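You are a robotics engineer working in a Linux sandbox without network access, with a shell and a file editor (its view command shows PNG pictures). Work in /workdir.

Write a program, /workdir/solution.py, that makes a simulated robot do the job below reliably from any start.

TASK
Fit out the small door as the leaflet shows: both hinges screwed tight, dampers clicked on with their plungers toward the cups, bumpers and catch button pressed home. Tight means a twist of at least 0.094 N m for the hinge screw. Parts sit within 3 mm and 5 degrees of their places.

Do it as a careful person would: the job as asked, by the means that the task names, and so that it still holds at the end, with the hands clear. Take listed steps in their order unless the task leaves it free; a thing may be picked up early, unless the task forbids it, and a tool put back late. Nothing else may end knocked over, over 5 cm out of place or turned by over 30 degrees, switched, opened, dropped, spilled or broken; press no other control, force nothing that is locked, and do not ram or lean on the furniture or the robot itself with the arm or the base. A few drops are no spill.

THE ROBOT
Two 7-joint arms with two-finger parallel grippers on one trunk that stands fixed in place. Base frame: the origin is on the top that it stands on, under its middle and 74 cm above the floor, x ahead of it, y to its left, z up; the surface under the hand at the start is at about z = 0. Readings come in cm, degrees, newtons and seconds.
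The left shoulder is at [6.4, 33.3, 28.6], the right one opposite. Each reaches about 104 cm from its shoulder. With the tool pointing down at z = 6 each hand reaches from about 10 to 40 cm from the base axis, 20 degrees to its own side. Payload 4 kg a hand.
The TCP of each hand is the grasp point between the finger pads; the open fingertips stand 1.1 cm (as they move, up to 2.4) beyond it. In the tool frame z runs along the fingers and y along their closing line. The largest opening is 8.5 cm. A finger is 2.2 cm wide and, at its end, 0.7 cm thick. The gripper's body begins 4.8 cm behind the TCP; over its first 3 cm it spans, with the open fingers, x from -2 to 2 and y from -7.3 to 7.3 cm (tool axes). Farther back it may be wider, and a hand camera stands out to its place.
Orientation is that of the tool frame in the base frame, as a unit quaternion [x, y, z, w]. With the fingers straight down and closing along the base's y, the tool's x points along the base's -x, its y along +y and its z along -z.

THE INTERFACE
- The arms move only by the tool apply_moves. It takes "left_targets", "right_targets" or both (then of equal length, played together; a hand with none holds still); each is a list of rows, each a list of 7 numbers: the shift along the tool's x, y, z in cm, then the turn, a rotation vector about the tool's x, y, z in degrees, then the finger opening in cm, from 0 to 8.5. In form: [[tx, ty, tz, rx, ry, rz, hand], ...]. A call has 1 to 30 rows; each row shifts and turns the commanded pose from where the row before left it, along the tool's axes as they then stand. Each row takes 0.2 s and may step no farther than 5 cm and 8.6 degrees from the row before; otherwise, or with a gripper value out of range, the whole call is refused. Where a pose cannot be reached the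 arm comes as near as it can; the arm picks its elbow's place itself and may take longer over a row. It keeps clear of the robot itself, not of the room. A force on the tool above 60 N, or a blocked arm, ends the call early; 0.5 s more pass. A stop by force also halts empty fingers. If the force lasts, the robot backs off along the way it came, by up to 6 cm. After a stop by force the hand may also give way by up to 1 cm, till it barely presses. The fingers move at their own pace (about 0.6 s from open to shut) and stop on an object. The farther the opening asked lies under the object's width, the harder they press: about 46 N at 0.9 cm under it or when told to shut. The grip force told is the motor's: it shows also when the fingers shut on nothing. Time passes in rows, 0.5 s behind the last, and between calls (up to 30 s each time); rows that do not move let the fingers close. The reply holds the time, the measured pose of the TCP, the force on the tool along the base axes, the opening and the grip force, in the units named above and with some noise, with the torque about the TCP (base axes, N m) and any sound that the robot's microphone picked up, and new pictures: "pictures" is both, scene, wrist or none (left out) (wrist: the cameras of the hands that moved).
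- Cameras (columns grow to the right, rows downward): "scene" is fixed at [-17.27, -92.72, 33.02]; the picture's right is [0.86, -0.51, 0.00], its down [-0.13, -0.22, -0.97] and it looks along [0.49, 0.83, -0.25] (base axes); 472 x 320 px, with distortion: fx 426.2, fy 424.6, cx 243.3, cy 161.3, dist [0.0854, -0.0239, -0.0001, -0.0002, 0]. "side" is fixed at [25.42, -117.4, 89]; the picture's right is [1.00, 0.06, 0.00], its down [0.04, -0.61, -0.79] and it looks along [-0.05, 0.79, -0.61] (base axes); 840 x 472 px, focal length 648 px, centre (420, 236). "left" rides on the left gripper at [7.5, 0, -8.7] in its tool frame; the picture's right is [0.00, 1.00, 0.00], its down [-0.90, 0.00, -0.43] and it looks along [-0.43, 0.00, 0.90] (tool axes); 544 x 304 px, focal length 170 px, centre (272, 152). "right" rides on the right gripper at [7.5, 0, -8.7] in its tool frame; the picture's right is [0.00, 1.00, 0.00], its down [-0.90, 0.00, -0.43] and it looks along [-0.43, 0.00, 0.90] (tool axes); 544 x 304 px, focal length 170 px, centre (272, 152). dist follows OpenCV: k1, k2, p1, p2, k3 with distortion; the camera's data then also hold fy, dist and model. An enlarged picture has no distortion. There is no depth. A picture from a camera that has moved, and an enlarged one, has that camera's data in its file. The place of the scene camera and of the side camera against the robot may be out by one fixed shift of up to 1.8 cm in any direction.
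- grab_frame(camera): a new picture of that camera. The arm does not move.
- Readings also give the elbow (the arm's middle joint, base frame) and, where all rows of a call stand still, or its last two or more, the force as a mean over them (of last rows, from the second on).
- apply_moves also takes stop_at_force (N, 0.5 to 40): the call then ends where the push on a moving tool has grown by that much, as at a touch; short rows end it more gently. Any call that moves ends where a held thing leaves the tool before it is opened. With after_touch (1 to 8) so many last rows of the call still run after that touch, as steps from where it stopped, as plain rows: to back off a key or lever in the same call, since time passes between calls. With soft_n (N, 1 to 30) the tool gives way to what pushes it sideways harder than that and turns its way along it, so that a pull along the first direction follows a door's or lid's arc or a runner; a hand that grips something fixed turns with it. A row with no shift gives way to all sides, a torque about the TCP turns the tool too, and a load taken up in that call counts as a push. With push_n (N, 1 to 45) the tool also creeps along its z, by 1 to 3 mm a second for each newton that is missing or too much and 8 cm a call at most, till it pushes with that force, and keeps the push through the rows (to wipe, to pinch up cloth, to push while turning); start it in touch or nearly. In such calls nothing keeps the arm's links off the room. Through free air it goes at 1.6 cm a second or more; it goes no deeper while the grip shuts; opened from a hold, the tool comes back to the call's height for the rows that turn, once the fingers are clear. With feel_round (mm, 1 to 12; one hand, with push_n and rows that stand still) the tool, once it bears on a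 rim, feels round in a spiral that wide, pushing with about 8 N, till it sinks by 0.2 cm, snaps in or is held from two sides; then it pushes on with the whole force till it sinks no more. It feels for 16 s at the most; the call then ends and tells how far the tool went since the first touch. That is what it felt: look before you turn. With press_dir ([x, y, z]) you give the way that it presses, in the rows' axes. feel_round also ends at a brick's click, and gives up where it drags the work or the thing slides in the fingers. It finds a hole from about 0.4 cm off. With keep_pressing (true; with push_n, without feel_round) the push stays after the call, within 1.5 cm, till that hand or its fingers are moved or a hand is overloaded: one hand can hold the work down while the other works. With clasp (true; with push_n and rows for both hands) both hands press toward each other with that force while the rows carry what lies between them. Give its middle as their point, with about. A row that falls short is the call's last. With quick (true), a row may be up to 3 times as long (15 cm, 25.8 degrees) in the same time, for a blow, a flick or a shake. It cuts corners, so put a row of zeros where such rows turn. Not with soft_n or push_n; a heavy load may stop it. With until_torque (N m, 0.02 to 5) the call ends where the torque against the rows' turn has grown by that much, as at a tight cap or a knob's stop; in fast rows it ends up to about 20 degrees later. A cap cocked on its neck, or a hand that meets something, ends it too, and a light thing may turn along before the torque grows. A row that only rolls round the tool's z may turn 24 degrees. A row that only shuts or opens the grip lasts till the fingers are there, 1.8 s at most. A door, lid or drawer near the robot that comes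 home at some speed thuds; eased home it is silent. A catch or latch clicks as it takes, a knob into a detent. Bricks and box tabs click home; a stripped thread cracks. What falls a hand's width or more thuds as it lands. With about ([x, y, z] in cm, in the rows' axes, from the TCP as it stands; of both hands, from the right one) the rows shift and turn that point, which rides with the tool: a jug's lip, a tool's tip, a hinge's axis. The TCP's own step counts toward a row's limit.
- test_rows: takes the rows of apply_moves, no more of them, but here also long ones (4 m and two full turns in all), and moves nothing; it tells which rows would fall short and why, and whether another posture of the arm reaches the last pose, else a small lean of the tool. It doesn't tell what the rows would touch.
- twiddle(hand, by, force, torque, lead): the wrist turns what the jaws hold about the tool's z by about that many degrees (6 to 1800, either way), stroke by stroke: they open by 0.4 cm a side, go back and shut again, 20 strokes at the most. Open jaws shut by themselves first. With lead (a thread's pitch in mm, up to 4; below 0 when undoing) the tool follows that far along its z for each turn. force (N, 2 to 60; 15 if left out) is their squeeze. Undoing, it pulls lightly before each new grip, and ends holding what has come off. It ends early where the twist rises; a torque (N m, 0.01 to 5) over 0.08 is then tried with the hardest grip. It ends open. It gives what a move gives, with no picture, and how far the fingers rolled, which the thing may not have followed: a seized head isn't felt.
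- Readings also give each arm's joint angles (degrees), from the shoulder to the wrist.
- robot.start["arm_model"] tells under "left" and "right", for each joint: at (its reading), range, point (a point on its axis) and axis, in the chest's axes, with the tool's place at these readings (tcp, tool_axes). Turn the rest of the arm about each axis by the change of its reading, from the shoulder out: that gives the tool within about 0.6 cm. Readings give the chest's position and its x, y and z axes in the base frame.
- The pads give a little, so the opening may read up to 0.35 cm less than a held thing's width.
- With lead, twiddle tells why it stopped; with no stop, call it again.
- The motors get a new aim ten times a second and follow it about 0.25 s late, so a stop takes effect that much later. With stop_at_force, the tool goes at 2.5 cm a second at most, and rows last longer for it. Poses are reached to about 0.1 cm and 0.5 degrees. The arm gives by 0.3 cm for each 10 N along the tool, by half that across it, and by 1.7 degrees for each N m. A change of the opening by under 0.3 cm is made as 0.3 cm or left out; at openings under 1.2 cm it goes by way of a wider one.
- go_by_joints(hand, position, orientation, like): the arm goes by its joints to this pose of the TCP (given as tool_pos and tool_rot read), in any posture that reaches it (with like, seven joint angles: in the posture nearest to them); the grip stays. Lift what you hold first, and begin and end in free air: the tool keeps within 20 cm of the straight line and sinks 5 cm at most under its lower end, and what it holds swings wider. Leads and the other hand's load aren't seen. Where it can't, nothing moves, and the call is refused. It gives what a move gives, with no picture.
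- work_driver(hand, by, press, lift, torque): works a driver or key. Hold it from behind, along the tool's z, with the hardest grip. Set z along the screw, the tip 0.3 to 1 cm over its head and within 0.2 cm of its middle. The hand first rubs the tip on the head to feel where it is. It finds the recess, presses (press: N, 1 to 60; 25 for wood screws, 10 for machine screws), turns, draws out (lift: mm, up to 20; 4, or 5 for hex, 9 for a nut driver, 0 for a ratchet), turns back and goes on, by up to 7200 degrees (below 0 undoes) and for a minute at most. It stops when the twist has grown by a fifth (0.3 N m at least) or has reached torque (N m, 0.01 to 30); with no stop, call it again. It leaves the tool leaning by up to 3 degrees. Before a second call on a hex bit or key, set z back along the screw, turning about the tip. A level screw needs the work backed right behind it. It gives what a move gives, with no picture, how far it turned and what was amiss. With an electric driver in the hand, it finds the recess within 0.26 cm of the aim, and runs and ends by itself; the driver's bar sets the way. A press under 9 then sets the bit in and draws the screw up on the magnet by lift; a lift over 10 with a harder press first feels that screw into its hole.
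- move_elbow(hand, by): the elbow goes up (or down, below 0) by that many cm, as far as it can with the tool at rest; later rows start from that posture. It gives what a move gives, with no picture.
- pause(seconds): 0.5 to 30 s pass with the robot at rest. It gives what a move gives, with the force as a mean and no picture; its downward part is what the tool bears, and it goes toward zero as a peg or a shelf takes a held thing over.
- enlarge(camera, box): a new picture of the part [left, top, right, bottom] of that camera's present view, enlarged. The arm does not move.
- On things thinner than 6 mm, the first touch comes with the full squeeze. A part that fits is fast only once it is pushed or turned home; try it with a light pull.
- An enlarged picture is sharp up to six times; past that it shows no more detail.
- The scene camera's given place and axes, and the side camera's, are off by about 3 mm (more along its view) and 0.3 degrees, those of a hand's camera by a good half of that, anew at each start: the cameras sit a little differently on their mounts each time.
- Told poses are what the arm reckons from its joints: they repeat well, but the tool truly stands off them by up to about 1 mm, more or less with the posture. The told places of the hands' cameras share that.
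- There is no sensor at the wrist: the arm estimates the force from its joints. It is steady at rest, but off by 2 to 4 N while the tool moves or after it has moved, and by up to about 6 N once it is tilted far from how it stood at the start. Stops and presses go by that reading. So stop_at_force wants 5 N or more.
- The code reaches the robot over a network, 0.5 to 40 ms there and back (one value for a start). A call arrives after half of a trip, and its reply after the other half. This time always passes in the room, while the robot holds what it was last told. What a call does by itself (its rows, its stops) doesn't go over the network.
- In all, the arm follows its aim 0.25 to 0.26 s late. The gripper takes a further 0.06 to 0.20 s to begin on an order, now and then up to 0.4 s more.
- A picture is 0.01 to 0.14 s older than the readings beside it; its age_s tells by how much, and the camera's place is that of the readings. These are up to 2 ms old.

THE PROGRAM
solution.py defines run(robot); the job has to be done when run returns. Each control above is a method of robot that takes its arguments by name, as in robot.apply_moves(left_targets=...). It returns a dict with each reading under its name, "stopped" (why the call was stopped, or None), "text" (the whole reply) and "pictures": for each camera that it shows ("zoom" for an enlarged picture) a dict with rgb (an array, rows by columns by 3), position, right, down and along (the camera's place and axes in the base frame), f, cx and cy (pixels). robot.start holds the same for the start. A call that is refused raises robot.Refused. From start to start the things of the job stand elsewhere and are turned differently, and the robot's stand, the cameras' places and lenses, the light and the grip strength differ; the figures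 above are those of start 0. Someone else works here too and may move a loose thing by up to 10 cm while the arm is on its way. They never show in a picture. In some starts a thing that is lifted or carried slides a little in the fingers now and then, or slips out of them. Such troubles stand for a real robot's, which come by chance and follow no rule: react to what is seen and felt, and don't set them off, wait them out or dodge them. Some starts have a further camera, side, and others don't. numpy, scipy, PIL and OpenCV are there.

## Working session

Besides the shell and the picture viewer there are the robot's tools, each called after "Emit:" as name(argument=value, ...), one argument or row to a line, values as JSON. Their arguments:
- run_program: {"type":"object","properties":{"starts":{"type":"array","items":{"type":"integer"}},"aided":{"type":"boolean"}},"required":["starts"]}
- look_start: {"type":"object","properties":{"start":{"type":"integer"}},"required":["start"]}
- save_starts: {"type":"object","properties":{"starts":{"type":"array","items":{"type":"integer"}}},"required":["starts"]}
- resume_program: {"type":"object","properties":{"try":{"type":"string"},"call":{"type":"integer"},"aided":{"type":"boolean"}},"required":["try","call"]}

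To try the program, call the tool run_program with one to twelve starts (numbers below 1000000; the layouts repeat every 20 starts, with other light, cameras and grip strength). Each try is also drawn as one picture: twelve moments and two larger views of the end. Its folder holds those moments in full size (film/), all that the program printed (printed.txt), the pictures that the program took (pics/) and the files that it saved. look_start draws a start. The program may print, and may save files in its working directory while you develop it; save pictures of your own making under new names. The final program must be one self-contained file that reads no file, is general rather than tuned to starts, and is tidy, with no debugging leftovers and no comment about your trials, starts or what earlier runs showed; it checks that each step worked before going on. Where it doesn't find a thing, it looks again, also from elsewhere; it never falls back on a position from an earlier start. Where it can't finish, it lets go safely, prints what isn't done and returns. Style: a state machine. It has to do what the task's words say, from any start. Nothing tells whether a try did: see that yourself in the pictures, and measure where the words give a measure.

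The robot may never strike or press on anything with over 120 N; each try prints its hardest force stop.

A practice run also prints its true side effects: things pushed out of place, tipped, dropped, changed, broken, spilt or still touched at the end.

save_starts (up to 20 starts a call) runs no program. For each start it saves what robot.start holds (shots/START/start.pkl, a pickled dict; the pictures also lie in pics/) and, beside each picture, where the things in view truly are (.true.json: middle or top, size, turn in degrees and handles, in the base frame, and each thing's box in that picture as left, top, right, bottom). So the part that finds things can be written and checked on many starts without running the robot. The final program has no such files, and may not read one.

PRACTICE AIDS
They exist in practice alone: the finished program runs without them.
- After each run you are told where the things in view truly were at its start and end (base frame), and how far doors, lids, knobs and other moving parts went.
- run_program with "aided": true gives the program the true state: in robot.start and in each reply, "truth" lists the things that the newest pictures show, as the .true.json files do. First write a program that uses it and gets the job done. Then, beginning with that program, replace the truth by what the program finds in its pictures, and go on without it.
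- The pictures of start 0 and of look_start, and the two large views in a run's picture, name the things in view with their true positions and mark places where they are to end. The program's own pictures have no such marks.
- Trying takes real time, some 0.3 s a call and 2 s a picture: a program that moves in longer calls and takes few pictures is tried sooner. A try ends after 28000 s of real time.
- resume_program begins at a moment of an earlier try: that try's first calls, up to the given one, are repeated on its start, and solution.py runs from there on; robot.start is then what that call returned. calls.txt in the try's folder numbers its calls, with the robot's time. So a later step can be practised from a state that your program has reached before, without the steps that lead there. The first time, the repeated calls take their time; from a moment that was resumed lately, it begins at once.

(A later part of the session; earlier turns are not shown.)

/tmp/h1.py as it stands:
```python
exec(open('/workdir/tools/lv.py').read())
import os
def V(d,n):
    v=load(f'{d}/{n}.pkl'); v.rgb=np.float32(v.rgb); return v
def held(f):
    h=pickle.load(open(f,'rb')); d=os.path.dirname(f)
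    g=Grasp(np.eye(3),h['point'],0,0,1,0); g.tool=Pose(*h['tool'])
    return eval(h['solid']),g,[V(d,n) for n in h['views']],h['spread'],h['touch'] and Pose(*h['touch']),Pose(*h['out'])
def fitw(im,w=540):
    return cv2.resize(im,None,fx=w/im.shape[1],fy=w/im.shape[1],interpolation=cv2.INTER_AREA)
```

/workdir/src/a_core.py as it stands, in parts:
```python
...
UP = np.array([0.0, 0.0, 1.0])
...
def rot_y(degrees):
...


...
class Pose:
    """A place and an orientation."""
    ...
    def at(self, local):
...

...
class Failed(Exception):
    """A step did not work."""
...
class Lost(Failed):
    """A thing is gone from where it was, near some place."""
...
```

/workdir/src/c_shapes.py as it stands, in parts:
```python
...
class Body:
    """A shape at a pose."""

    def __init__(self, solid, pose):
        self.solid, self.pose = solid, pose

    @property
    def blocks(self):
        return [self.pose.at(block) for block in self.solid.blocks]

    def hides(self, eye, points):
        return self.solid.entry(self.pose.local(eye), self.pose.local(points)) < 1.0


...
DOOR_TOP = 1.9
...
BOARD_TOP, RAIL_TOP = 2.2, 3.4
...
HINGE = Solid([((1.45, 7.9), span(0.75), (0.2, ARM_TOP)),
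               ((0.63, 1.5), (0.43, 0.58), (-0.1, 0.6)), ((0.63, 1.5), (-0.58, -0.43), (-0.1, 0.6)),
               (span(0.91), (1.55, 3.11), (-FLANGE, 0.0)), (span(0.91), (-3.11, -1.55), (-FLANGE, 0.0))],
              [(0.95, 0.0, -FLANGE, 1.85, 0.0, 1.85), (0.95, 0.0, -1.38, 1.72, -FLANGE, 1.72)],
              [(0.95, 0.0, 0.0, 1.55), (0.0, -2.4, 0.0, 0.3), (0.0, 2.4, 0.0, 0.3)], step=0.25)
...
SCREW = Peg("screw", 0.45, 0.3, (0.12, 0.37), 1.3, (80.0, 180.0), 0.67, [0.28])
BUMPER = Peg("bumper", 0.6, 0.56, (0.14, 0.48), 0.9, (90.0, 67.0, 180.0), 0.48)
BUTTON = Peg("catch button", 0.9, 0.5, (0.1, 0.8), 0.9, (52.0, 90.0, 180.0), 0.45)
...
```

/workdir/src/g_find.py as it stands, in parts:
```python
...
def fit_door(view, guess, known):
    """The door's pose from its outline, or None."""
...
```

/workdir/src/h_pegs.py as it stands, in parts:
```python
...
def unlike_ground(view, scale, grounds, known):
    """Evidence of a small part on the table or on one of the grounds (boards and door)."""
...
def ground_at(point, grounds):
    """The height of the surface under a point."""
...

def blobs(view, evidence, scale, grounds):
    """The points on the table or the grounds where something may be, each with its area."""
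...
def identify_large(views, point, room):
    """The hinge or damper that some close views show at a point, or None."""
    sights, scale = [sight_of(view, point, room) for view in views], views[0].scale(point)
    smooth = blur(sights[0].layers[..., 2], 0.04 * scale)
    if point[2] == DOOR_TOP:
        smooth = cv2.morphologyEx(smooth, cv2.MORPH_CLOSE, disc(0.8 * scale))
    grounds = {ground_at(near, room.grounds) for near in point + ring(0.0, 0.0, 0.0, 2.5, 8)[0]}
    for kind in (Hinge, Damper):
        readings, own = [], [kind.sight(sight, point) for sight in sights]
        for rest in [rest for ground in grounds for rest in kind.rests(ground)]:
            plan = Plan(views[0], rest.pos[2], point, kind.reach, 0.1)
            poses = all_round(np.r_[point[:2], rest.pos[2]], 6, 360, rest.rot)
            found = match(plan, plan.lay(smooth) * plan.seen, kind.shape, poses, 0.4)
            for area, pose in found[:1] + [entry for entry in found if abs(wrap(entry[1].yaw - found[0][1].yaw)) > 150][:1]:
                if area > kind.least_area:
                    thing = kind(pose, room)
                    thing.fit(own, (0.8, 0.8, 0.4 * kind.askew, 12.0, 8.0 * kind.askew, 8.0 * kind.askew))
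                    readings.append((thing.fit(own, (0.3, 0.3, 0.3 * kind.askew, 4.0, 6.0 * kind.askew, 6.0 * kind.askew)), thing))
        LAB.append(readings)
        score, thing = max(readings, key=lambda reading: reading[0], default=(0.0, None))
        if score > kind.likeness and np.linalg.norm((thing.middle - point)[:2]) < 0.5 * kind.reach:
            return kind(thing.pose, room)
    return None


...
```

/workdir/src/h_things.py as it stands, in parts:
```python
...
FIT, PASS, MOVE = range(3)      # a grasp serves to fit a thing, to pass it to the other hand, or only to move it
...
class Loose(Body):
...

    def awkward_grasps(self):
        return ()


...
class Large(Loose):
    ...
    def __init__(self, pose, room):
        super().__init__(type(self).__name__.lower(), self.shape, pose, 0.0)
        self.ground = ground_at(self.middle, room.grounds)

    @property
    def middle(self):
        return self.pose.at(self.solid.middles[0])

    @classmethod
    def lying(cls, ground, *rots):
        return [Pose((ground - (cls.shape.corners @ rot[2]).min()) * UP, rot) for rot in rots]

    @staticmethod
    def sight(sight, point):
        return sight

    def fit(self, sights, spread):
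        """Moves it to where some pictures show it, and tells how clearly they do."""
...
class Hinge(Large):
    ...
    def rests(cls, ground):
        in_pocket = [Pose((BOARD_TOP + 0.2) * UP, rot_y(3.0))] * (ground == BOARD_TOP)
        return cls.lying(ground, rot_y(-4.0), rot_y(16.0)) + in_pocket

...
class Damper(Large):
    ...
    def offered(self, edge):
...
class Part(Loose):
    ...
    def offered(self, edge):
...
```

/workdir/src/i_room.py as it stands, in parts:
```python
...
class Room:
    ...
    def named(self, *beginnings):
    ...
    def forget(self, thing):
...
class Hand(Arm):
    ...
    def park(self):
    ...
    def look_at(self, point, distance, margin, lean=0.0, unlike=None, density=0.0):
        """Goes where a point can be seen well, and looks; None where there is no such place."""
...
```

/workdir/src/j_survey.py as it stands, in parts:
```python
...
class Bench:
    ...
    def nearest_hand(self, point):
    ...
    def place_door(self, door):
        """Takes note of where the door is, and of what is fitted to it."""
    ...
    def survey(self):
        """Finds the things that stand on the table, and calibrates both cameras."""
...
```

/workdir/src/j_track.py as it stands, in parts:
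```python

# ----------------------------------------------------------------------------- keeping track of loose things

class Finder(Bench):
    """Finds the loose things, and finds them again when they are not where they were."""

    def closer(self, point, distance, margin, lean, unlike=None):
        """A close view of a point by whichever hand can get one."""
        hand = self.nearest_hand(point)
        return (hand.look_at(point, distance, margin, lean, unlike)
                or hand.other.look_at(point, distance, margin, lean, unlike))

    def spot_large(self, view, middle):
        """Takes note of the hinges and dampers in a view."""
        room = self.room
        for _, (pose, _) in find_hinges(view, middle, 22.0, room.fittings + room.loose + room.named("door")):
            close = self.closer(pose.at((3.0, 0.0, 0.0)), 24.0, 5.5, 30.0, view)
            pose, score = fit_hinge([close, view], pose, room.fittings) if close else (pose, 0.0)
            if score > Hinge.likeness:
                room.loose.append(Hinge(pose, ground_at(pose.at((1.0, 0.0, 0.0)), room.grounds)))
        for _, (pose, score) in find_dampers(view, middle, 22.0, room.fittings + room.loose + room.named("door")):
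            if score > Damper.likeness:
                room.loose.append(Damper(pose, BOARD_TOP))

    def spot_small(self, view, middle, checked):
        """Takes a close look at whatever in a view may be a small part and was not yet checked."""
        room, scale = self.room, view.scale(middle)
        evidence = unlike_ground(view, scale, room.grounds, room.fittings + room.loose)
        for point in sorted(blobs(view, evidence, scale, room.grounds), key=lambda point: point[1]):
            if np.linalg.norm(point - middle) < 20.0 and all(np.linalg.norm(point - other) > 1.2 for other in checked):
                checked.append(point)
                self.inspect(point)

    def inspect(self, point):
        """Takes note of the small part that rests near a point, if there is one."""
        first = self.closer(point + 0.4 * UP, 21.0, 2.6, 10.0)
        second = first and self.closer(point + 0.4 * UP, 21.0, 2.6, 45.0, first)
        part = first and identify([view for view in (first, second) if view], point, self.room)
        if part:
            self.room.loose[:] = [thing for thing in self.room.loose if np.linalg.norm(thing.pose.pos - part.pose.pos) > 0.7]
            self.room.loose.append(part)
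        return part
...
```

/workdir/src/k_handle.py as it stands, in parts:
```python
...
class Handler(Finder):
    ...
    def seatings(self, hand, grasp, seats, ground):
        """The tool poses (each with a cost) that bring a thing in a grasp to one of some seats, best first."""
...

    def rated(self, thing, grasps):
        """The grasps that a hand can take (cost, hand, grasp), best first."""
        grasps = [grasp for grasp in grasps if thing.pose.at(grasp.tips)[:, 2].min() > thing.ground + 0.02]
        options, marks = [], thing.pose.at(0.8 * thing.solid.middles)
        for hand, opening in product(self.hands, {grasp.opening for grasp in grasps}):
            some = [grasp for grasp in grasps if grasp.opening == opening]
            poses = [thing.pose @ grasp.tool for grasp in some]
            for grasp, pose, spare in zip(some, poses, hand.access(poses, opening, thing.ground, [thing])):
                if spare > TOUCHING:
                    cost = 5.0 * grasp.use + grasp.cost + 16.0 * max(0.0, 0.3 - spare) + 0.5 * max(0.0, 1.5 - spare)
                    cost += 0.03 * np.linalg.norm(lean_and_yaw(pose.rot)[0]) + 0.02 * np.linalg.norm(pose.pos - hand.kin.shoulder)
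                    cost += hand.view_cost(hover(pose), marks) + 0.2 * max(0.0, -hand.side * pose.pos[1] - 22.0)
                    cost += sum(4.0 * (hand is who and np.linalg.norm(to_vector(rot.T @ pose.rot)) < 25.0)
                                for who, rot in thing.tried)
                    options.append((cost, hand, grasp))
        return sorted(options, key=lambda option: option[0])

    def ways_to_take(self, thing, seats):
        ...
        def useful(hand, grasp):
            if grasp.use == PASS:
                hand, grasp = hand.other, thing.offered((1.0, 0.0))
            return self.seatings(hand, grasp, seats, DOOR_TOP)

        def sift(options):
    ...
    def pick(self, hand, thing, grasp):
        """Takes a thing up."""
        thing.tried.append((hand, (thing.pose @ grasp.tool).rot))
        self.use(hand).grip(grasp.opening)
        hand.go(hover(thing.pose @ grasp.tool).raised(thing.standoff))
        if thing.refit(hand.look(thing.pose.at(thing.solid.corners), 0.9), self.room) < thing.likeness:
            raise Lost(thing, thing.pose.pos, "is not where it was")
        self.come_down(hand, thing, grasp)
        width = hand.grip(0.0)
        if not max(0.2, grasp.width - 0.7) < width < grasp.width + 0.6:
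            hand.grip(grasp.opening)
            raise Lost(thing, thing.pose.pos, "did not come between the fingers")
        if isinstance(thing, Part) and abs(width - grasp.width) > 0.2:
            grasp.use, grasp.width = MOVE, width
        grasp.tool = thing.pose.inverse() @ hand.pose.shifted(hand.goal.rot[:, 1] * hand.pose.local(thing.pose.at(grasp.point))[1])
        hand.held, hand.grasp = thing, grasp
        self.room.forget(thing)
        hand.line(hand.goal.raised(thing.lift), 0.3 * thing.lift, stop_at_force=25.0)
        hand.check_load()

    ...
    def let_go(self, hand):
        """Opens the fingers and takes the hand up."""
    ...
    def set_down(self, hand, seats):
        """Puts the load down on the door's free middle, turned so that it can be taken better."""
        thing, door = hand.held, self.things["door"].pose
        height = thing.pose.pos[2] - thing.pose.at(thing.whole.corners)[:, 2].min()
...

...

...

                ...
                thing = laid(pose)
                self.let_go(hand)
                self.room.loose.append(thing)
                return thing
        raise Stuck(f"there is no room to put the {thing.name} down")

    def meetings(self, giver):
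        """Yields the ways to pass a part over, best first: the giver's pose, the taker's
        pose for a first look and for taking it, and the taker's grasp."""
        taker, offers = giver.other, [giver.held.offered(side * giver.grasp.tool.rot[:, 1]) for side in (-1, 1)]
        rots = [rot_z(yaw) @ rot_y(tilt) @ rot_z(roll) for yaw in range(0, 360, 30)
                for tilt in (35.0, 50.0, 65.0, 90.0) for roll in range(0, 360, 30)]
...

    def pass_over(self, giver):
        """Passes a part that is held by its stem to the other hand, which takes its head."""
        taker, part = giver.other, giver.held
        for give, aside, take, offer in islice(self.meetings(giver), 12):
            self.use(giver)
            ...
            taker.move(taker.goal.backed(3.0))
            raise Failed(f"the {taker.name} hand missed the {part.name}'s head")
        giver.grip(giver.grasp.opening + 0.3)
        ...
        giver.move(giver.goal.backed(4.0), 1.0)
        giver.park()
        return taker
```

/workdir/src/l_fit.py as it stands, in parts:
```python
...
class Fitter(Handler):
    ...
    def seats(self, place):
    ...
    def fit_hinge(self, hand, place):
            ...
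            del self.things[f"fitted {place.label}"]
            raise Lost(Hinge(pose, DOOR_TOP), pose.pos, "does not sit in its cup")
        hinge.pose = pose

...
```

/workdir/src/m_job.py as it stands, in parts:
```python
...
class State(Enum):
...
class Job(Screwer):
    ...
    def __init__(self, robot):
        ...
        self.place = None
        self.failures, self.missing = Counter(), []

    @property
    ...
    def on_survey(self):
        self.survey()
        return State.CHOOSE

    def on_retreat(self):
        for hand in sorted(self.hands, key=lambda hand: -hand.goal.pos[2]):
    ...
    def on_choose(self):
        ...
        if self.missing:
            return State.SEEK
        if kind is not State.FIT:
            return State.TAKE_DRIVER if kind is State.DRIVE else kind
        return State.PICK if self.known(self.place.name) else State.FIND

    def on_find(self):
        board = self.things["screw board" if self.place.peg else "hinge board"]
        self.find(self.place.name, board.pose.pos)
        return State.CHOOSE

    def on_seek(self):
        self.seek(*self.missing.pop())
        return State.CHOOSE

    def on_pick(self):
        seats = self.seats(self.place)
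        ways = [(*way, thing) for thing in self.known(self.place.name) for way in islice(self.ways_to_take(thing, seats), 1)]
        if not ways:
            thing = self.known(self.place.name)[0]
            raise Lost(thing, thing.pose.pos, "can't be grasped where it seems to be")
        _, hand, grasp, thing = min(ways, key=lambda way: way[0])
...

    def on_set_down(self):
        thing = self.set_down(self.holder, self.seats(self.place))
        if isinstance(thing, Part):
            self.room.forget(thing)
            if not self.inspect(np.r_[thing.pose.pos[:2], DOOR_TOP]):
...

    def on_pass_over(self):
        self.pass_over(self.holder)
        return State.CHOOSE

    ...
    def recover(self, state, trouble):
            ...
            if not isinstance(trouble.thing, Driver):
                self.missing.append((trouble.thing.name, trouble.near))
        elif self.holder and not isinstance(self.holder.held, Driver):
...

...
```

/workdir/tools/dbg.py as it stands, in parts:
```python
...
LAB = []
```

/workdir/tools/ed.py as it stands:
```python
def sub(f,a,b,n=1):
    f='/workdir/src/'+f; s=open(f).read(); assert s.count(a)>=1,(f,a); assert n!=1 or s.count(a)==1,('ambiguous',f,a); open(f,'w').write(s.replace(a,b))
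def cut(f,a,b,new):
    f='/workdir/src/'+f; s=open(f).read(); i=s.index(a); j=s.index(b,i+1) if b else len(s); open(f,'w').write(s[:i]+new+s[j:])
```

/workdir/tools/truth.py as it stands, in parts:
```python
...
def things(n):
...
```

```bash
cd /workdir; cat src/f_fit.py; cat /tmp/c5.py /tmp/c4.py /tmp/two; cat tools/off.py
```

```text
# ----------------------------------------------------------------------------- fitting shapes to pictures

def ramp(values, low, high):
    """-1 at low and beyond, 1 at high and beyond."""
    return np.clip((2.0 * values - low - high) / (high - low), -1.0, 1.0).astype(np.float32)


def blur(image, sigma):
    return cv2.GaussianBlur(image, (0, 0), max(sigma, 0.3))


def match(plan, evidence, solid, poses, band=0.0):
    """Slides a shape's outline over a plan of evidence (1: thing, -1: no thing, 0: unknown), for
    each of some poses. Gives (evidence inside less that in a band round it, in cm2, pose), best first."""
    found = []
    for pose in poses:
        inside = np.float32(plan.cover(Body(solid, pose).blocks))
        pattern = 2.0 * inside - cv2.dilate(inside, disc(band / plan.step)) if band else inside
        left, top, width, tall = cv2.boundingRect(np.uint8(pattern != 0))
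        if width:
            scores = cv2.filter2D(evidence, -1, pattern[top:top + tall, left:left + width],
                                  borderType=cv2.BORDER_CONSTANT)
            _, score, _, (column, row) = cv2.minMaxLoc(scores)
            shift = plan.step * np.array([column - width // 2 - left, row - tall // 2 - top, 0.0])
            found.append((score * plan.step ** 2, pose.shifted(shift)))
    return sorted(found, key=lambda entry: -entry[0])


class Sight:
    """A view for a fit: what is evidence of the thing in it, and which bodies may hide the thing."""

    def __init__(self, view, evidence=None, hiders=(), edge_weight=1.0):
        self.view, self.hiders, self.edge_weight = view, [*view.hand, *hiders], edge_weight
        self.faint = 0.04 if evidence is None else 0.1      # the contrast at which an edge counts half
        self.layers = np.dstack([view.tones[..., :2], view.tones[..., 0] * 0.0 if evidence is None else evidence])

    def probe(self, solid, pose, reach, pitch):
        """The shape's edge points, the directions across them, and how much the
        picture looks like an edge when each is shifted across, by pitch after pitch up to reach."""
        view, eye = self.view, self.view.camera.pos
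        points, tangents, across, side = solid.edges(pose.local(eye))
        world, outward = pose.at(points), across @ pose.rot.T
        pixels = view.pixels(world)
        seen = np.all((pixels > 2) & (pixels < np.array(view.rgb.shape[1::-1]) - 3), axis=1)
        for body in self.hiders:
            for offset in (-0.05, 0.05):
                seen &= ~body.hides(eye, world + offset * outward)
        shifts = pitch * np.arange(-int(reach / pitch) - 1, int(reach / pitch) + 2)
        table = np.full((len(points), len(shifts)), 0.25, np.float32)      # what a hidden edge counts
        if not seen.any():
            return points, outward, table
        world, pixels = world[seen], pixels[seen]
        normal = (view.pixels(world + 0.01 * outward[seen]) - pixels) / 0.01
        along = (view.pixels(world + 0.01 * tangents[seen] @ pose.rot.T) - pixels) / 0.01
        lines = pixels[:, None] + normal[:, None] * shifts[:, None]
        profiles = sum(cv2.remap(self.layers, np.float32(lines + s * solid.step * along[:, None]), None,
                                 cv2.INTER_LINEAR, borderMode=cv2.BORDER_REPLICATE) for s in (-0.4, -0.13, 0.13, 0.4)) / 4
        sigma = max(0.9 / view.scale(world[0]), 0.018) / pitch
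        slopes = 2.5 * sigma * ndimage.gaussian_filter1d(profiles[..., :2], sigma, axis=1, order=1)
        strength = slopes[..., 0] ** 2 + slopes[..., 1] ** 2
        peak = ndimage.maximum_filter1d(strength, 2 * int(2.5 * sigma) + 1, axis=1)
        edge = (strength / (peak + 1e-9)) ** 2 * strength / (strength + self.faint ** 2)
        wide = max(sigma, 0.05 / pitch, 0.2 * reach / pitch)
        step = -1.25 * wide * ndimage.gaussian_filter1d(profiles[..., 2], wide, axis=1, order=1)
        table[seen] = self.edge_weight * edge + side[seen, None] * step
        return points, outward, table


def fit(solid, place, spread, sights, pull=0.0):
    """The pose place(x) at which a shape's edges lie best on those in the pictures, and how well they do.
    Each x is sought within its spread round 0, to which it is drawn by pull."""
    spread, chance = np.array(spread, float), np.random.default_rng(0)
    x, score = np.zeros(len(spread)), 0.0
    for share in (1.0, 0.4, 0.2, 0.08):
        pose = place(x)
        moved = [place(x + 0.01 * share * spread * one) for one in np.eye(len(x))]
        sweep = np.sqrt(sum(np.max(np.sum((m.at(solid.corners) - pose.at(solid.corners)) ** 2, 1)) for m in moved)) / 0.01
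        pitch = max(0.7 / max(sight.view.scale(pose.pos) for sight in sights), 0.012, sweep / 70)
        reach = sweep + 8 * pitch
        points, outward, table = (np.vstack(column) for column in
                                  zip(*(sight.probe(solid, pose, reach, pitch) for sight in sights)))
        if np.count_nonzero(np.ptp(table, axis=1)) < 8:
            return pose, 0.0
        gains = np.array([np.sum((m.at(points) - pose.at(points)) * outward, 1) for m in moved]) / (0.01 * pitch)
        middle, rows = table.shape[1] // 2, table.shape[1] * np.arange(len(points))
        best, width = np.zeros(len(x)), np.full(len(x), 0.55)
        for count in (150 * len(x), 200, 150, 100):
            smooth = ndimage.gaussian_filter1d(table, max(0.5, 0.12 * np.median(np.abs(gains.T) @ width)), axis=1).ravel()
            trials = np.clip(best + width * chance.standard_normal((count, len(x))), -1.0, 1.0)
            trials[0] = best
            where = np.clip(trials @ gains + middle, 0, 2 * middle - 1.001)
            index, part = where.astype(int) + rows, where % 1.0
            scores = np.mean(smooth[index] * (1 - part) + smooth[index + 1] * part, axis=1)
            order = np.argsort(pull * np.sum((x / spread + share * trials) ** 2, 1) - scores)
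            best, width, score = trials[order[:3]].mean(0), 0.3 * width + 0.5 * trials[order[:12]].std(0), scores[order[0]]
        x = x + share * spread * best
    return place(x), float(score)


CLEAR, FAINT = 0.26, 0.09      # the clarity from which on a large and a small shape are taken to be there


def clarity(solid, pose, sights):
    """How much more the pictures look like edges at a shape's visible edges than beside them."""
    table = np.vstack([sight.probe(solid, pose, 0.35, 0.015)[2] for sight in sights])
    table = ndimage.maximum_filter1d(table[np.ptp(table, axis=1) > 0], 5, axis=1)
    return float(table[:, table.shape[1] // 2].mean() - table.mean()) if len(table) > 15 else 0.0


def slide(pose):
    """Poses shifted by x[0], x[1] and turned by x[2] on the level."""
    return lambda x: pose.nudged((x[0], x[1], 0.0), (0.0, 0.0, x[2]))


def fit_held(solid, grasp, views, spread, touch=None):
    """The tool's pose in the frame of a thing that it holds, and how well that fits the views. The thing
    may have shifted and turned between the pads; at the tool pose touch, its lowest point lay on the door."""
    hold = grasp.tool.inverse()
    pivot = hold.at(grasp.point)

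    def place(x):
        rot = from_vector(x[3:])
        pose = Pose(pivot + x[:3] + rot @ (hold.pos - pivot), rot @ hold.rot)
        if touch is not None:
            pose = pose.shifted((DOOR_TOP - (touch @ pose).at(solid.corners)[:, 2].min()) * UP @ touch.rot)
        return pose

    sights = [Sight(view.of_load()) for view in views]
    pose, _ = fit(solid, place, spread, sights, 0.01)
    return pose.inverse(), clarity(solid, pose, sights)
sys_argv=__import__('sys').argv[1:]
exec(open('/tmp/c4.py').read().split("if sys.argv")[0])
import time
ims=[]
for k,(d,nm,spot,ns,c,yaw,tilt) in enumerate(drops()):
    if sys_argv and k%2!=int(sys_argv[0]): continue
    j=ck(d,ns[2]); room=j.room; room.loose[:]=[]
    v=W(d,ns[0]); sc=v.scale(spot); bs=blobs(v,unlike_ground(v,sc,room.grounds,room.fittings),sc,room.grounds)
    near=sorted(bs,key=lambda b:np.linalg.norm((b[0]-c)[:2]))
    p,a=near[0] if np.linalg.norm((near[0][0]-c)[:2])<4 else (np.r_[c[:2],ground_at(c,room.grounds)],-1)
    LAB.clear(); t=time.process_time(); vs=[W(d,ns[1]),W(d,ns[2])]; th=identify_large(vs,p,room); t=time.process_time()-t
    print(k,nm,c,yaw,tilt,f'blob {np.linalg.norm((p-c)[:2]):.1f} a{a:.0f} n{len(bs)}','->',th and (th.name[0],th.pose.at((0.6,0,-1) if th.name=='damper' else (3.4,0,0.1)),round(th.pose.yaw),round(np.degrees(np.arccos(th.pose.rot[2,2])))),[[f'{s:.2f}/{np.degrees(np.arccos(x.pose.rot[2,2])):.0f}' for s,x in sorted(r,key=lambda e:-e[0])[:3]] for r in LAB],f'{t:.0f}s')
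exec(open('/workdir/tools/off.py').read())
import re
def drops():
    for d in sorted(glob.glob('/workdir/runs/033_*')):
        for l in open(d+'/log.txt'):
            m=re.search(r'DROP (\w+) \[(.*?)\] v(\d+) v(\d+) v(\d+) \[(.*?)\] (\S+) (\S+)',l)
            if m: yield d,m[1],np.array(m[2].split(),float),[int(m[k]) for k in (3,4,5)],np.array(m[6].split(),float),float(m[7]),float(m[8])
def crop(v,c,r,px=170,im=None):
    p=v.pixels(c); s=v.scale(c)*r; im=np.clip(v.rgb,0,255).astype(np.uint8) if im is None else im
    k=px/(2*s); return cv2.warpAffine(im,np.array([[k,0,px/2-k*p[0]],[0,k,px/2-k*p[1]]]),(px,px),flags=cv2.INTER_AREA)
if sys.argv[1:]==['show']:
    ims=[]
    for d,nm,spot,ns,c,yaw,tilt in drops():
        v=W(d,ns[1]); j=ck(d,ns[2]); e=unlike_ground(v,v.scale(c),j.room.grounds,j.room.fittings)
        ims.append(np.vstack([crop(v,c,6),crop(v,c,6,im=np.dstack([np.uint8((e+1)*127)]*3))]))
    ims+=[ims[0]*0]*(-len(ims)%10)
    cv2.imwrite('/workdir/view/a.png',np.vstack([np.hstack(ims[k:k+10]) for k in range(0,len(ims),10)])[...,::-1])
#!/bin/sh
(python3 $1 0 > /tmp/o0 2>&1 & python3 $1 1 > /tmp/o1 2>&1; wait); sort -n /tmp/o0 /tmp/o1 | sed "s/'//g; s/array//g; s/  */ /g" | cut -c1-${W:-220}
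# offline: all sources + checkpoints + saved views
import glob, os, sys
os.makedirs('/tmp/offwork',exist_ok=True); os.chdir('/tmp/offwork')
exec(open('/tmp/h1.py').read().replace("exec(open('/workdir/tools/lv.py').read())", open('/workdir/tools/lv.py').read().replace('[a-h]_*.py','[a-z]_*.py')))
exec(open('/workdir/tools/dbg.py').read())
def log(*a):
    if VERBOSE[0]: print(*a)
VERBOSE=[False]
def R(run): return run if run.startswith('/') else glob.glob('/workdir/runs/'+run)[0]
def ck(run, call):
    fs=sorted(glob.glob(R(run)+'/ck_*.pkl')); f=[f for f in fs if int(f[-8:-4])<=call][-1]
    return restore(None, f)
def W(run, n):
    v=V(R(run), f'v{n:04d}'); v.name=f'v{n:04d}'; return v
fit_held=_fh
```

```bash
cd /workdir; python3 -V; grep -n "^BUTTON\|^BUMPER\|^SCREW " src/c_shapes.py; cat > /tmp/e.py <<'EOF'
exec(open('/workdir/tools/ed.py').read())
open('/workdir/src/j_track.py','w').write('''

# ----------------------------------------------------------------------------- keeping track of loose things

LARGE_STOCK = Counter({"hinge": 2, "damper": 2})
SMALL_STOCK = Counter({SCREW.name: 4, BUMPER.name: 2, BUTTON.name: 1})


class Finder(Bench):
    """Finds the loose things, and finds them again when they are not where they were."""

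    def known(self, name):
        return [thing for thing in self.room.loose if thing.name == name]

    def lacking(self, stock):
        """How many things of a stock are neither fitted nor in a hand nor known to lie somewhere."""
        counted = Counter(thing.name for thing in self.room.loose + [hand.held for hand in self.hands if hand.held])
        return sum(max(0, count - counted[name] - len(self.room.named(f"fitted {name}"))) for name, count in stock.items())

    def under(self, point):
        return np.r_[point[:2], ground_at(point, self.room.grounds)]

    def closer(self, point, distance, margin, lean, unlike=None):
        """A close view of a point by whichever hand can get one."""
        hand = self.nearest_hand(point)
        return (hand.look_at(point, distance, margin, lean, unlike)
                or hand.other.look_at(point, distance, margin, lean, unlike))

    def inspect(self, point, stock):
        """Takes note of the thing of a stock that rests near a point, if there is one."""
        identify, distance, margin = (identify_large, 24.0, 6.5) if stock is LARGE_STOCK else (identify_small, 21.0, 2.6)
        first = self.closer(point + 0.4 * UP, distance, margin, 10.0)
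        second = first and self.closer(point + 0.4 * UP, distance, margin, 45.0, first)
        thing = first and identify([view for view in (first, second) if view], point, self.room)
        if thing:
            self.room.loose[:] = [other for other in self.room.loose if np.linalg.norm(other.pose.pos - thing.pose.pos) > 0.7]
            self.room.loose.append(thing)

    def strays(self, view, middle, stock):
        """The points in a view where an unknown thing of a stock may rest, the likeliest first."""
        room, scale = self.room, view.scale(middle)
        least, usual, most = (1.5, 12.0, 80.0) if stock is LARGE_STOCK else (0.2, 1.3, 7.0)
        found = blobs(view, unlike_ground(view, scale, room.grounds, room.fittings + room.loose), scale, room.grounds)
        found.sort(key=lambda blob: 0.03 * np.linalg.norm(blob[0] - middle) - min(1.0, blob[1] / usual))
        return [point for point, area in found if least < area < most and np.linalg.norm(point - middle) < 20.0]

    def sweep(self, place, stock, blanks):
        """Looks down on a place and inspects what shows there; what has twice been a blank is left out."""
        view, earlier = self.nearest_hand(place).look_at(place, 35.0, 17.0, density=16.0), len(blanks)

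        def fresh(point):
            repeats = [k for k, blank in enumerate(blanks) if np.linalg.norm(point - blank) < 1.0]
            return len(repeats) < 2 and all(k < earlier for k in repeats)

        while view and (lacking := self.lacking(stock)):
            point = next(filter(fresh, self.strays(view, place, stock)), None)
            if point is None:
                return
            self.inspect(point, stock)
            if self.lacking(stock) >= lacking:
                blanks.append(point)

    def find(self, stock, near):
        """Looks for what is lacking of a stock, first round a place and then all over the table."""
        places = [self.under(near + (x, y, 0.0)) for x in range(-48, 49, 12) for y in range(-112, 113, 14)]
        places = [place for place in places if 6.0 < place[0] < 54.0 and abs(place[1] + 6.0) < 60.0]
        blanks = []
        for place in sorted(places, key=lambda place: np.linalg.norm(place - near)):
            self.sweep(place, stock, blanks)
            if not self.lacking(stock):
                return
        raise Failed(f"{self.lacking(stock)} of the parts ({', '.join(stock)}) not found")

    def find_door_again(self, hand):
        door = self.things["door"].pose
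        known = [body for body in self.room.fittings if body not in self.room.named("fitted")]
        for lean in (0.0, 20.0):
            view = hand.look_at(door.pos, 42.0, 26.0, lean, density=10.0)
            pose = view and fit_door(view, door, known)
            if pose:
                return self.place_door(pose)
        raise Failed("the door is not to be found")
''')
sub('h_pegs.py','        LAB.append(readings)\n','')
sub('h_things.py','''        in_pocket = [Pose((BOARD_TOP + 0.2) * UP, rot_y(3.0))] * (ground == BOARD_TOP)
        return cls.lying(ground, rot_y(-4.0), rot_y(16.0)) + in_pocket''','''        sunk = [Pose((ground + 0.2) * UP, rot_y(3.0))] * (ground > 0.0)
        return cls.lying(ground, rot_y(-4.0), rot_y(16.0)) + sunk''')
sub('l_fit.py','raise Lost(Hinge(pose, DOOR_TOP), pose.pos,','raise Lost(Hinge(pose, self.room), hinge.pose.at(HINGE.middles[0]),')
sub('k_handle.py','''            if grasp.use == PASS:
                hand, grasp = hand.other, thing.offered((1.0, 0.0))
            return self.seatings(hand, grasp, seats, DOOR_TOP)
''','''            if grasp.use == PASS:
                return any(self.offers(hand.other, thing, grasp, seats))
            return self.seatings(hand, grasp, seats, DOOR_TOP)
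''')
sub('k_handle.py','''    def rated(self, thing, grasps):''','''    def offers(self, taker, thing, grasp, seats):
        """Yields the grasps by which a hand can take a thing over from a grasp and bring it to one of some seats."""
        for side in (-1, 1):
            offer = thing.offered(side * grasp.tool.rot[:, 1])
            if self.seatings(taker, offer, seats, DOOR_TOP):
                yield offer

    def rated(self, thing, grasps):''')
sub('k_handle.py','''    def meetings(self, giver):
        """Yields the ways to pass a part over, best first: the giver's pose, the taker's
        pose for a first look and for taking it, and the taker's grasp."""
        taker, offers = giver.other, [giver.held.offered(side * giver.grasp.tool.rot[:, 1]) for side in (-1, 1)]
''','''    def meetings(self, giver, seats):
        """Yields the ways to pass a part over, best first: the giver's pose, the taker's
        pose for a first look and for taking it, and the taker's grasp."""
        taker, offers = giver.other, list(self.offers(giver.other, giver.held, giver.grasp, seats))
''')
sub('k_handle.py','''    def pass_over(self, giver):
        """Passes a part that is held by its stem to the other hand, which takes its head."""
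        taker, part = giver.other, giver.held
        for give, aside, take, offer in islice(self.meetings(giver), 12):''','''    def pass_over(self, giver, seats):
        """Passes a part that is held from below to the other hand, which takes it from above."""
        taker, part = giver.other, giver.held
        for give, aside, take, offer in islice(self.meetings(giver, seats), 12):''')
sub('k_handle.py','''hand missed the {part.name}'s head")''','''hand missed the {part.name}")''')
sub('k_handle.py','''        giver.park()
        return taker
''','''        giver.park()
''')
sub('k_handle.py','''                self.let_go(hand)
                self.room.loose.append(thing)
                return thing
''','''                self.let_go(hand)
                return thing
''')
sub('k_handle.py','''raise Lost(thing, thing.pose.pos, "is not where it was")''','''raise Lost(thing, thing.middle, "is not where it was")''')
sub('k_handle.py','''raise Lost(thing, thing.pose.pos, "did not come between the fingers")''','''raise Lost(thing, thing.middle, "did not come between the fingers")''')
sub('h_things.py','''    def awkward_grasps(self):
        return ()
''','''    @property
    def middle(self):
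        return self.pose.at(self.solid.middles[0])

    def awkward_grasps(self):
        return ()
''')
sub('h_things.py','''    @property
    def middle(self):
        return self.pose.at(self.solid.middles[0])

    @classmethod
    def lying''','''    @classmethod
    def lying''')
sub('m_job.py','''        self.failures, self.missing = Counter(), []
''','''        self.failures = Counter()
        self.missing = []       # the things that have to be seen anew, each with a point near it
        self.searches = []      # the stocks that are to be completed, each with a point to begin at
''')
sub('m_job.py','''        self.survey()
        return State.CHOOSE
''','''        self.survey()
        self.searches = [(SMALL_STOCK, self.things["screw board"].pose.pos), (LARGE_STOCK, self.things["hinge board"].pose.pos)]
        return State.CHOOSE
''')
sub('m_job.py','''            return State.SEEK
        if kind is not''','''            return State.SEEK
        if self.searches:
            return State.FIND
        if kind is not''')
cut('m_job.py','    def on_find(self):','    def on_pick(self):','''    def on_find(self):
        stock, board = (SMALL_STOCK, "screw board") if self.place.peg else (LARGE_STOCK, "hinge board")
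        self.find(*self.searches.pop() if self.searches else (stock, self.things[board].pose.pos))
        return State.CHOOSE

    def on_seek(self):
        thing, near = self.missing.pop()
        stock = LARGE_STOCK if thing.name in LARGE_STOCK else SMALL_STOCK
        self.searches.append((stock, near))
        self.inspect(self.under(near), stock)
        if not self.lacking(stock):
            self.searches.pop()
        return State.CHOOSE

''')
sub('m_job.py','''raise Lost(thing, thing.pose.pos, "can't be grasped''','''raise Lost(thing, thing.middle, "can't be grasped''')
cut('m_job.py','        if isinstance(thing, Part):\n            self.room.forget(thing)','        return State.CHOOSE\n\n    def on_pass_over','''        self.missing.append((thing, thing.middle))
''')
sub('m_job.py','self.pass_over(self.holder)','self.pass_over(self.holder, self.seats(self.place))')
sub('m_job.py','self.missing.append((trouble.thing.name, trouble.near))','self.missing.append((trouble.thing, trouble.near))')
EOF
python3 /tmp/e.py; sed -n '/def on_find/,/def on_fit/p' src/m_job.py; cat src/c_shapes.py | sed -n 60,181p
```

```text
Python 3.13.15
116:BUMPER_HOLES = np.array([[-12.5, 9.3, 0.0], [12.5, 9.3, 0.0]])
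117:BUTTON_HOLE = np.array([0.0, 9.3, 0.0])
178:SCREW = Peg("screw", 0.45, 0.3, (0.12, 0.37), 1.3, (80.0, 180.0), 0.67, [0.28])
179:BUMPER = Peg("bumper", 0.6, 0.56, (0.14, 0.48), 0.9, (90.0, 67.0, 180.0), 0.48)
180:BUTTON = Peg("catch button", 0.9, 0.5, (0.1, 0.8), 0.9, (52.0, 90.0, 180.0), 0.45)
    def on_find(self):
        stock, board = (SMALL_STOCK, "screw board") if self.place.peg else (LARGE_STOCK, "hinge board")
        self.find(*self.searches.pop() if self.searches else (stock, self.things[board].pose.pos))
        return State.CHOOSE

    def on_seek(self):
        thing, near = self.missing.pop()
        stock = LARGE_STOCK if thing.name in LARGE_STOCK else SMALL_STOCK
        self.searches.append((stock, near))
        self.inspect(self.under(near), stock)
        if not self.lacking(stock):
            self.searches.pop()
        return State.CHOOSE

    def on_pick(self):
        seats = self.seats(self.place)
        ways = [(*way, thing) for thing in self.known(self.place.name) for way in islice(self.ways_to_take(thing, seats), 1)]
        if not ways:
            thing = self.known(self.place.name)[0]
            raise Lost(thing, thing.middle, "can't be grasped where it seems to be")
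        _, hand, grasp, thing = min(ways, key=lambda way: way[0])
        self.pick(hand, thing, grasp)
        return State.CHOOSE

    def on_set_down(self):
        thing = self.set_down(self.holder, self.seats(self.place))
        self.missing.append((thing, thing.middle))
        return State.CHOOSE

    def on_pass_over(self):
        self.pass_over(self.holder, self.seats(self.place))
        return State.CHOOSE

    def on_fit(self):
            away, slope = eye[:2] - (x, y), (r1 - r0) / (z1 - z0)
            cosine = (r0 + slope * (eye[2] - z0)) / max(np.linalg.norm(away), 1e-6)
            for sign in (-1.0, 1.0) if abs(cosine) < 1.0 else ():
                out = level(heading(away) + sign * np.degrees(np.arccos(cosine)))
                edges.append(stretch(r0 * out + (x, y, z0), r1 * out + (x, y, z1), 0.7 * self.step))
        points, tangents = (np.vstack(column) for column in zip(*edges))
        across = np.cross(tangents, unit(points - eye))
        seen = (self.entry(eye, points) > 1.0 - 0.04 / np.linalg.norm(eye)) & (np.linalg.norm(across, axis=1) > 0.3)
        points, tangents, across = points[seen], tangents[seen], unit(across[seen])
        inner, outer = (np.isfinite(self.entry(eye, points + s * 0.4 * self.step * across)) for s in (-1, 1))
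        return points, tangents, across, inner.astype(float) - outer


class Body:
    """A shape at a pose."""

    def __init__(self, solid, pose):
        self.solid, self.pose = solid, pose

    @property
    def blocks(self):
        return [self.pose.at(block) for block in self.solid.blocks]

    def hides(self, eye, points):
        return self.solid.entry(self.pose.local(eye), self.pose.local(points)) < 1.0


def span(half):
    return -half, half


def fingertip(gap):
    """How far the fingertips stand beyond the TCP at an opening."""
    return 2.4 - 5.715 + np.sqrt(5.715 ** 2 - (gap / 2.0 - 0.55) ** 2)


PAD = 1.1                 # half the width of a finger's pad
PAD_THICKNESS = 0.75


@lru_cache(maxsize=None)
def fingers(gap):
    """The pads, the links behind them and the palm, in the tool frame."""
    tip, half = fingertip(gap), gap / 2.0
    boxes = []
    for x, inner, outer, low, high in ((PAD, 0.0, PAD_THICKNESS, 0.0, 3.8), (0.8, 0.7, 1.5, 0.55, 4.0),
                                       (2.0, 0.0, 3.2, 3.7, 5.4), (2.0, 0.0, 4.7 - 0.4 * half, 5.4, tip + 7.0)):
        boxes += [(span(x), (s * (half + inner), s * (half + outer)), (tip - high, tip - low)) for s in (-1, 1)]
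    return Solid(boxes + [(span(2.0), span(max(6.4, half + 3.0)), (-8.5, -5.8))], step=5.0)


# The door: the origin is the middle of its top face, the cups lie toward -y.
DOOR_TOP = 1.9
HINGE_SEATS = np.array([[-8.5, -8.1, 0.0], [8.5, -8.1, 0.0]])       # between each hinge's screw holes
CUPS = np.array([[-8.5, -9.05, 0.0], [8.5, -9.05, 0.0]])
SCREW_HOLES = np.array([[-10.9, -8.1, 0.0], [-6.1, -8.1, 0.0], [6.1, -8.1, 0.0], [10.9, -8.1, 0.0]])
BUMPER_HOLES = np.array([[-12.5, 9.3, 0.0], [12.5, 9.3, 0.0]])
BUTTON_HOLE = np.array([0.0, 9.3, 0.0])
DOOR_HOLES = np.vstack([SCREW_HOLES, BUMPER_HOLES, BUTTON_HOLE])
HOLE_RADIUS = 0.24
DOOR = Solid([(span(15.0), span(11.3), (-DOOR_TOP, 0.0))], step=0.8)

# The boards that the parts come on, and the block with the screwdrivers: the origin is on top.
BOARD_TOP, RAIL_TOP = 2.2, 3.4
SCREW_BOARD = Solid([(span(5.5), span(8.5), (-BOARD_TOP, 0.0))], step=0.5)
HINGE_BOARD = Solid([(span(11.0), span(8.5), (-BOARD_TOP, 0.0))], step=0.5)
BLOCK_TOP = 7.0
BLOCK = Solid([(span(3.5), span(9.5), (-BLOCK_TOP, 0.0))], step=0.5)

# The leaflet: the origin is the middle of its foot; it leans back toward x.
LEAFLET = Solid([((0.0, 0.3), span(21.0), (0.0, 32.5))], step=1.0)
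LEAFLET_LEAN = 35.5
LEAFLET_ZONE = Solid([((-0.5, 8.0), span(26.0), (-2.0, 33.0))], step=100.0)

# The screwdrivers: the origin is on top of the handle; the electric one's bar lies along x.
DRIVER_TOP, DRIVER_LENGTH = 22.6, 22.0
DRIVER = Solid([(span(2.0), span(2.0), (-11.5, -0.3))], step=0.4)
HAND_DRIVER_TOP = 19.6
HAND_DRIVER = Solid(rounds=[(0.0, 0.0, -10.0, 1.2, 0.0, 1.5)], step=0.4)

# A hinge: the origin is on top of its flange, between the screw holes; x runs along its arm.
FLANGE = 0.25
FLANGE_HOLES = np.array([[0.0, -2.4, 0.0], [0.0, 2.4, 0.0]])
ARM_TOP = 1.53
HINGE = Solid([((1.45, 7.9), span(0.75), (0.2, ARM_TOP)),
               ((0.63, 1.5), (0.43, 0.58), (-0.1, 0.6)), ((0.63, 1.5), (-0.58, -0.43), (-0.1, 0.6)),
               (span(0.91), (1.55, 3.11), (-FLANGE, 0.0)), (span(0.91), (-3.11, -1.55), (-FLANGE, 0.0))],
              [(0.95, 0.0, -FLANGE, 1.85, 0.0, 1.85), (0.95, 0.0, -1.38, 1.72, -FLANGE, 1.72)],
              [(0.95, 0.0, 0.0, 1.55), (0.0, -2.4, 0.0, 0.3), (0.0, 2.4, 0.0, 0.3)], step=0.25)

# A damper: the origin is on top of its body; x runs toward the plunger.
DAMPER = Solid([(span(1.56), span(1.06), (-1.15, -0.03)), ((1.56, 2.74), span(0.66), (-0.97, -0.23)),
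                (span(1.38), (0.86, 1.06), (-1.98, -1.15)), (span(1.38), (-1.06, -0.86), (-1.98, -1.15))],
               step=0.2, seams=(span(1.4), span(1.1), (-1.2, -1.1)))


STEM = 0.5                # how thick the stem of a screw, bumper or button is


class Peg:
    """A screw, bumper or button. Its origin is the middle of its head, and its stem runs along -z.
    It lies at one of some tilts (rests), or stands in its board with the origin so high above it."""

    def __init__(self, name, radius, head, crown, stem, rests, stands, recesses=()):
        self.name, self.radius, self.head, self.rests, self.stands = name, radius, head, rests, stands
        self.top, self.tip = head / 2 + crown[0], head / 2 + stem
        self.length = self.top + self.tip
        rounds = [(0.0, 0.0, -head / 2, radius, head / 2, radius), (0.0, 0.0, head / 2, radius, self.top, crown[1])]
        circles = [(0.0, 0.0, self.top, recess) for recess in recesses]
        self.solid, self.cap = (Solid((), [(0.0, 0.0, -low, STEM / 2, -head / 2, STEM / 2)] + rounds, circles, 0.1)
                                for low in (self.tip, stands))

    def lying(self, place, tilt, yaw):
        """Its pose on a surface: tilted from upright, with the stem toward yaw."""
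        rot = rot_z(yaw) @ rot_y(-tilt)
        return Pose(place - UP * (self.solid.corners @ rot[2]).min(), rot)


SCREW = Peg("screw", 0.45, 0.3, (0.12, 0.37), 1.3, (80.0, 180.0), 0.67, [0.28])
BUMPER = Peg("bumper", 0.6, 0.56, (0.14, 0.48), 0.9, (90.0, 67.0, 180.0), 0.48)
BUTTON = Peg("catch button", 0.9, 0.5, (0.1, 0.8), 0.9, (52.0, 90.0, 180.0), 0.45)
PEGS = (SCREW, BUMPER, BUTTON)
```

```bash
cd /workdir; cat > /tmp/e.py <<'EOF'
exec(open('/workdir/tools/ed.py').read())
cut('j_track.py','        blanks = []\n        for place in sorted','    def find_door_again','''        places.sort(key=lambda place: -np.linalg.norm(place - near))
        blanks = []
        while self.lacking(stock):
            if not places:
                raise Failed(f"{self.lacking(stock)} of the parts ({', '.join(stock)}) not found")
            self.sweep(places.pop(), stock, blanks)

''')
sub('m_job.py','''        if not self.lacking(stock):
            self.searches.pop()
''','')
EOF
python3 /tmp/e.py; ls runs | tail -15; W=200 tools/lg 031_start17 | grep -n "TROUBLE\|STATE" | sed -n 1,60p | cut -c1-110; cat /tmp/b4.py
```

```text
030_start17
031_start13
031_start17
031_start2
031_start8
032_start16
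032_start4
032_start7
032_start9
033_start10
033_start14
033_start18
033_start19
033_start3
033_start6
1:[0 0s] STATE SURVEY None
2:[74 132s] STATE FIND hinge 1
7:[89 149s] STATE PICK hinge 1
14:[104 166s] STATE FIT hinge 1
18:[133 185s] STATE FIND hinge 2
23:[151 203s] STATE PICK hinge 2
30:[166 219s] STATE FIT hinge 2
34:[201 244s] STATE FIND screw 1
42:[278 367s] STATE PICK screw 1
48:[292 386s] STATE FIT screw 1
54:[324 412s] TROUBLE the screw does not stand in its hole
55:[324 412s] STATE SEEK screw 1
61:[383 519s] STATE PICK screw 1
67:[403 554s] STATE FIT screw 1
75:[448 592s] STATE PICK screw 2
81:[466 616s] STATE PASS_OVER screw 2
85:[488 644s] STATE FIT screw 2
94:[534 680s] STATE PICK screw 3
100:[548 696s] STATE SET_DOWN screw 3
103:[568 711s] STATE PICK screw 3
110:[589 743s] TROUBLE the screw did not come between the fingers
111:[589 743s] STATE SEEK screw 3
115:[621 774s] STATE PICK screw 3
121:[641 806s] STATE PASS_OVER screw 3
125:[664 836s] STATE FIT screw 3
138:[745 899s] STATE PICK screw 4
143:[765 928s] TROUBLE the screw did not come between the fingers
144:[765 928s] STATE SEEK screw 4
147:[795 1000s] STATE PICK screw 4
153:[815 1026s] STATE SET_DOWN screw 4
156:[835 1042s] STATE PICK screw 4
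162:[855 1071s] STATE PASS_OVER screw 4
166:[877 1101s] STATE FIT screw 4
172:[908 1127s] STATE TAKE_DRIVER screw 1
178:[926 1158s] STATE DRIVE screw 1
186:[948 1196s] STATE DRIVE screw 2
194:[970 1232s] STATE DRIVE screw 3
202:[992 1270s] STATE DRIVE screw 4
210:[1014 1309s] STATE RETURN_DRIVER damper 1
215:[1073 1355s] STATE PICK damper 1
221:[1088 1374s] STATE FIT damper 1
230:[1114 1396s] TROUBLE the right hand met something
231:[1114 1396s] STATE PICK damper 1
237:[1132 1420s] STATE FIT damper 1
241:[1144 1429s] TROUBLE the left hand met something
242:[1144 1429s] STATE FIT damper 1
248:[1168 1442s] TROUBLE the damper does not sit in the hand as it should
exec(open('/workdir/tools/off.py').read())
ims=[]
for a in sys.argv[1:]:
    run,ns=a.split(':')
    for n in ns.split(','):
        v=W(run,int(n)); ims.append(cv2.resize(np.clip(v.rgb,0,255).astype(np.uint8),None,fx=380/v.rgb.shape[0],fy=380/v.rgb.shape[0]))
cv2.imwrite('/workdir/view/a.png',np.hstack(ims)[...,::-1])
```

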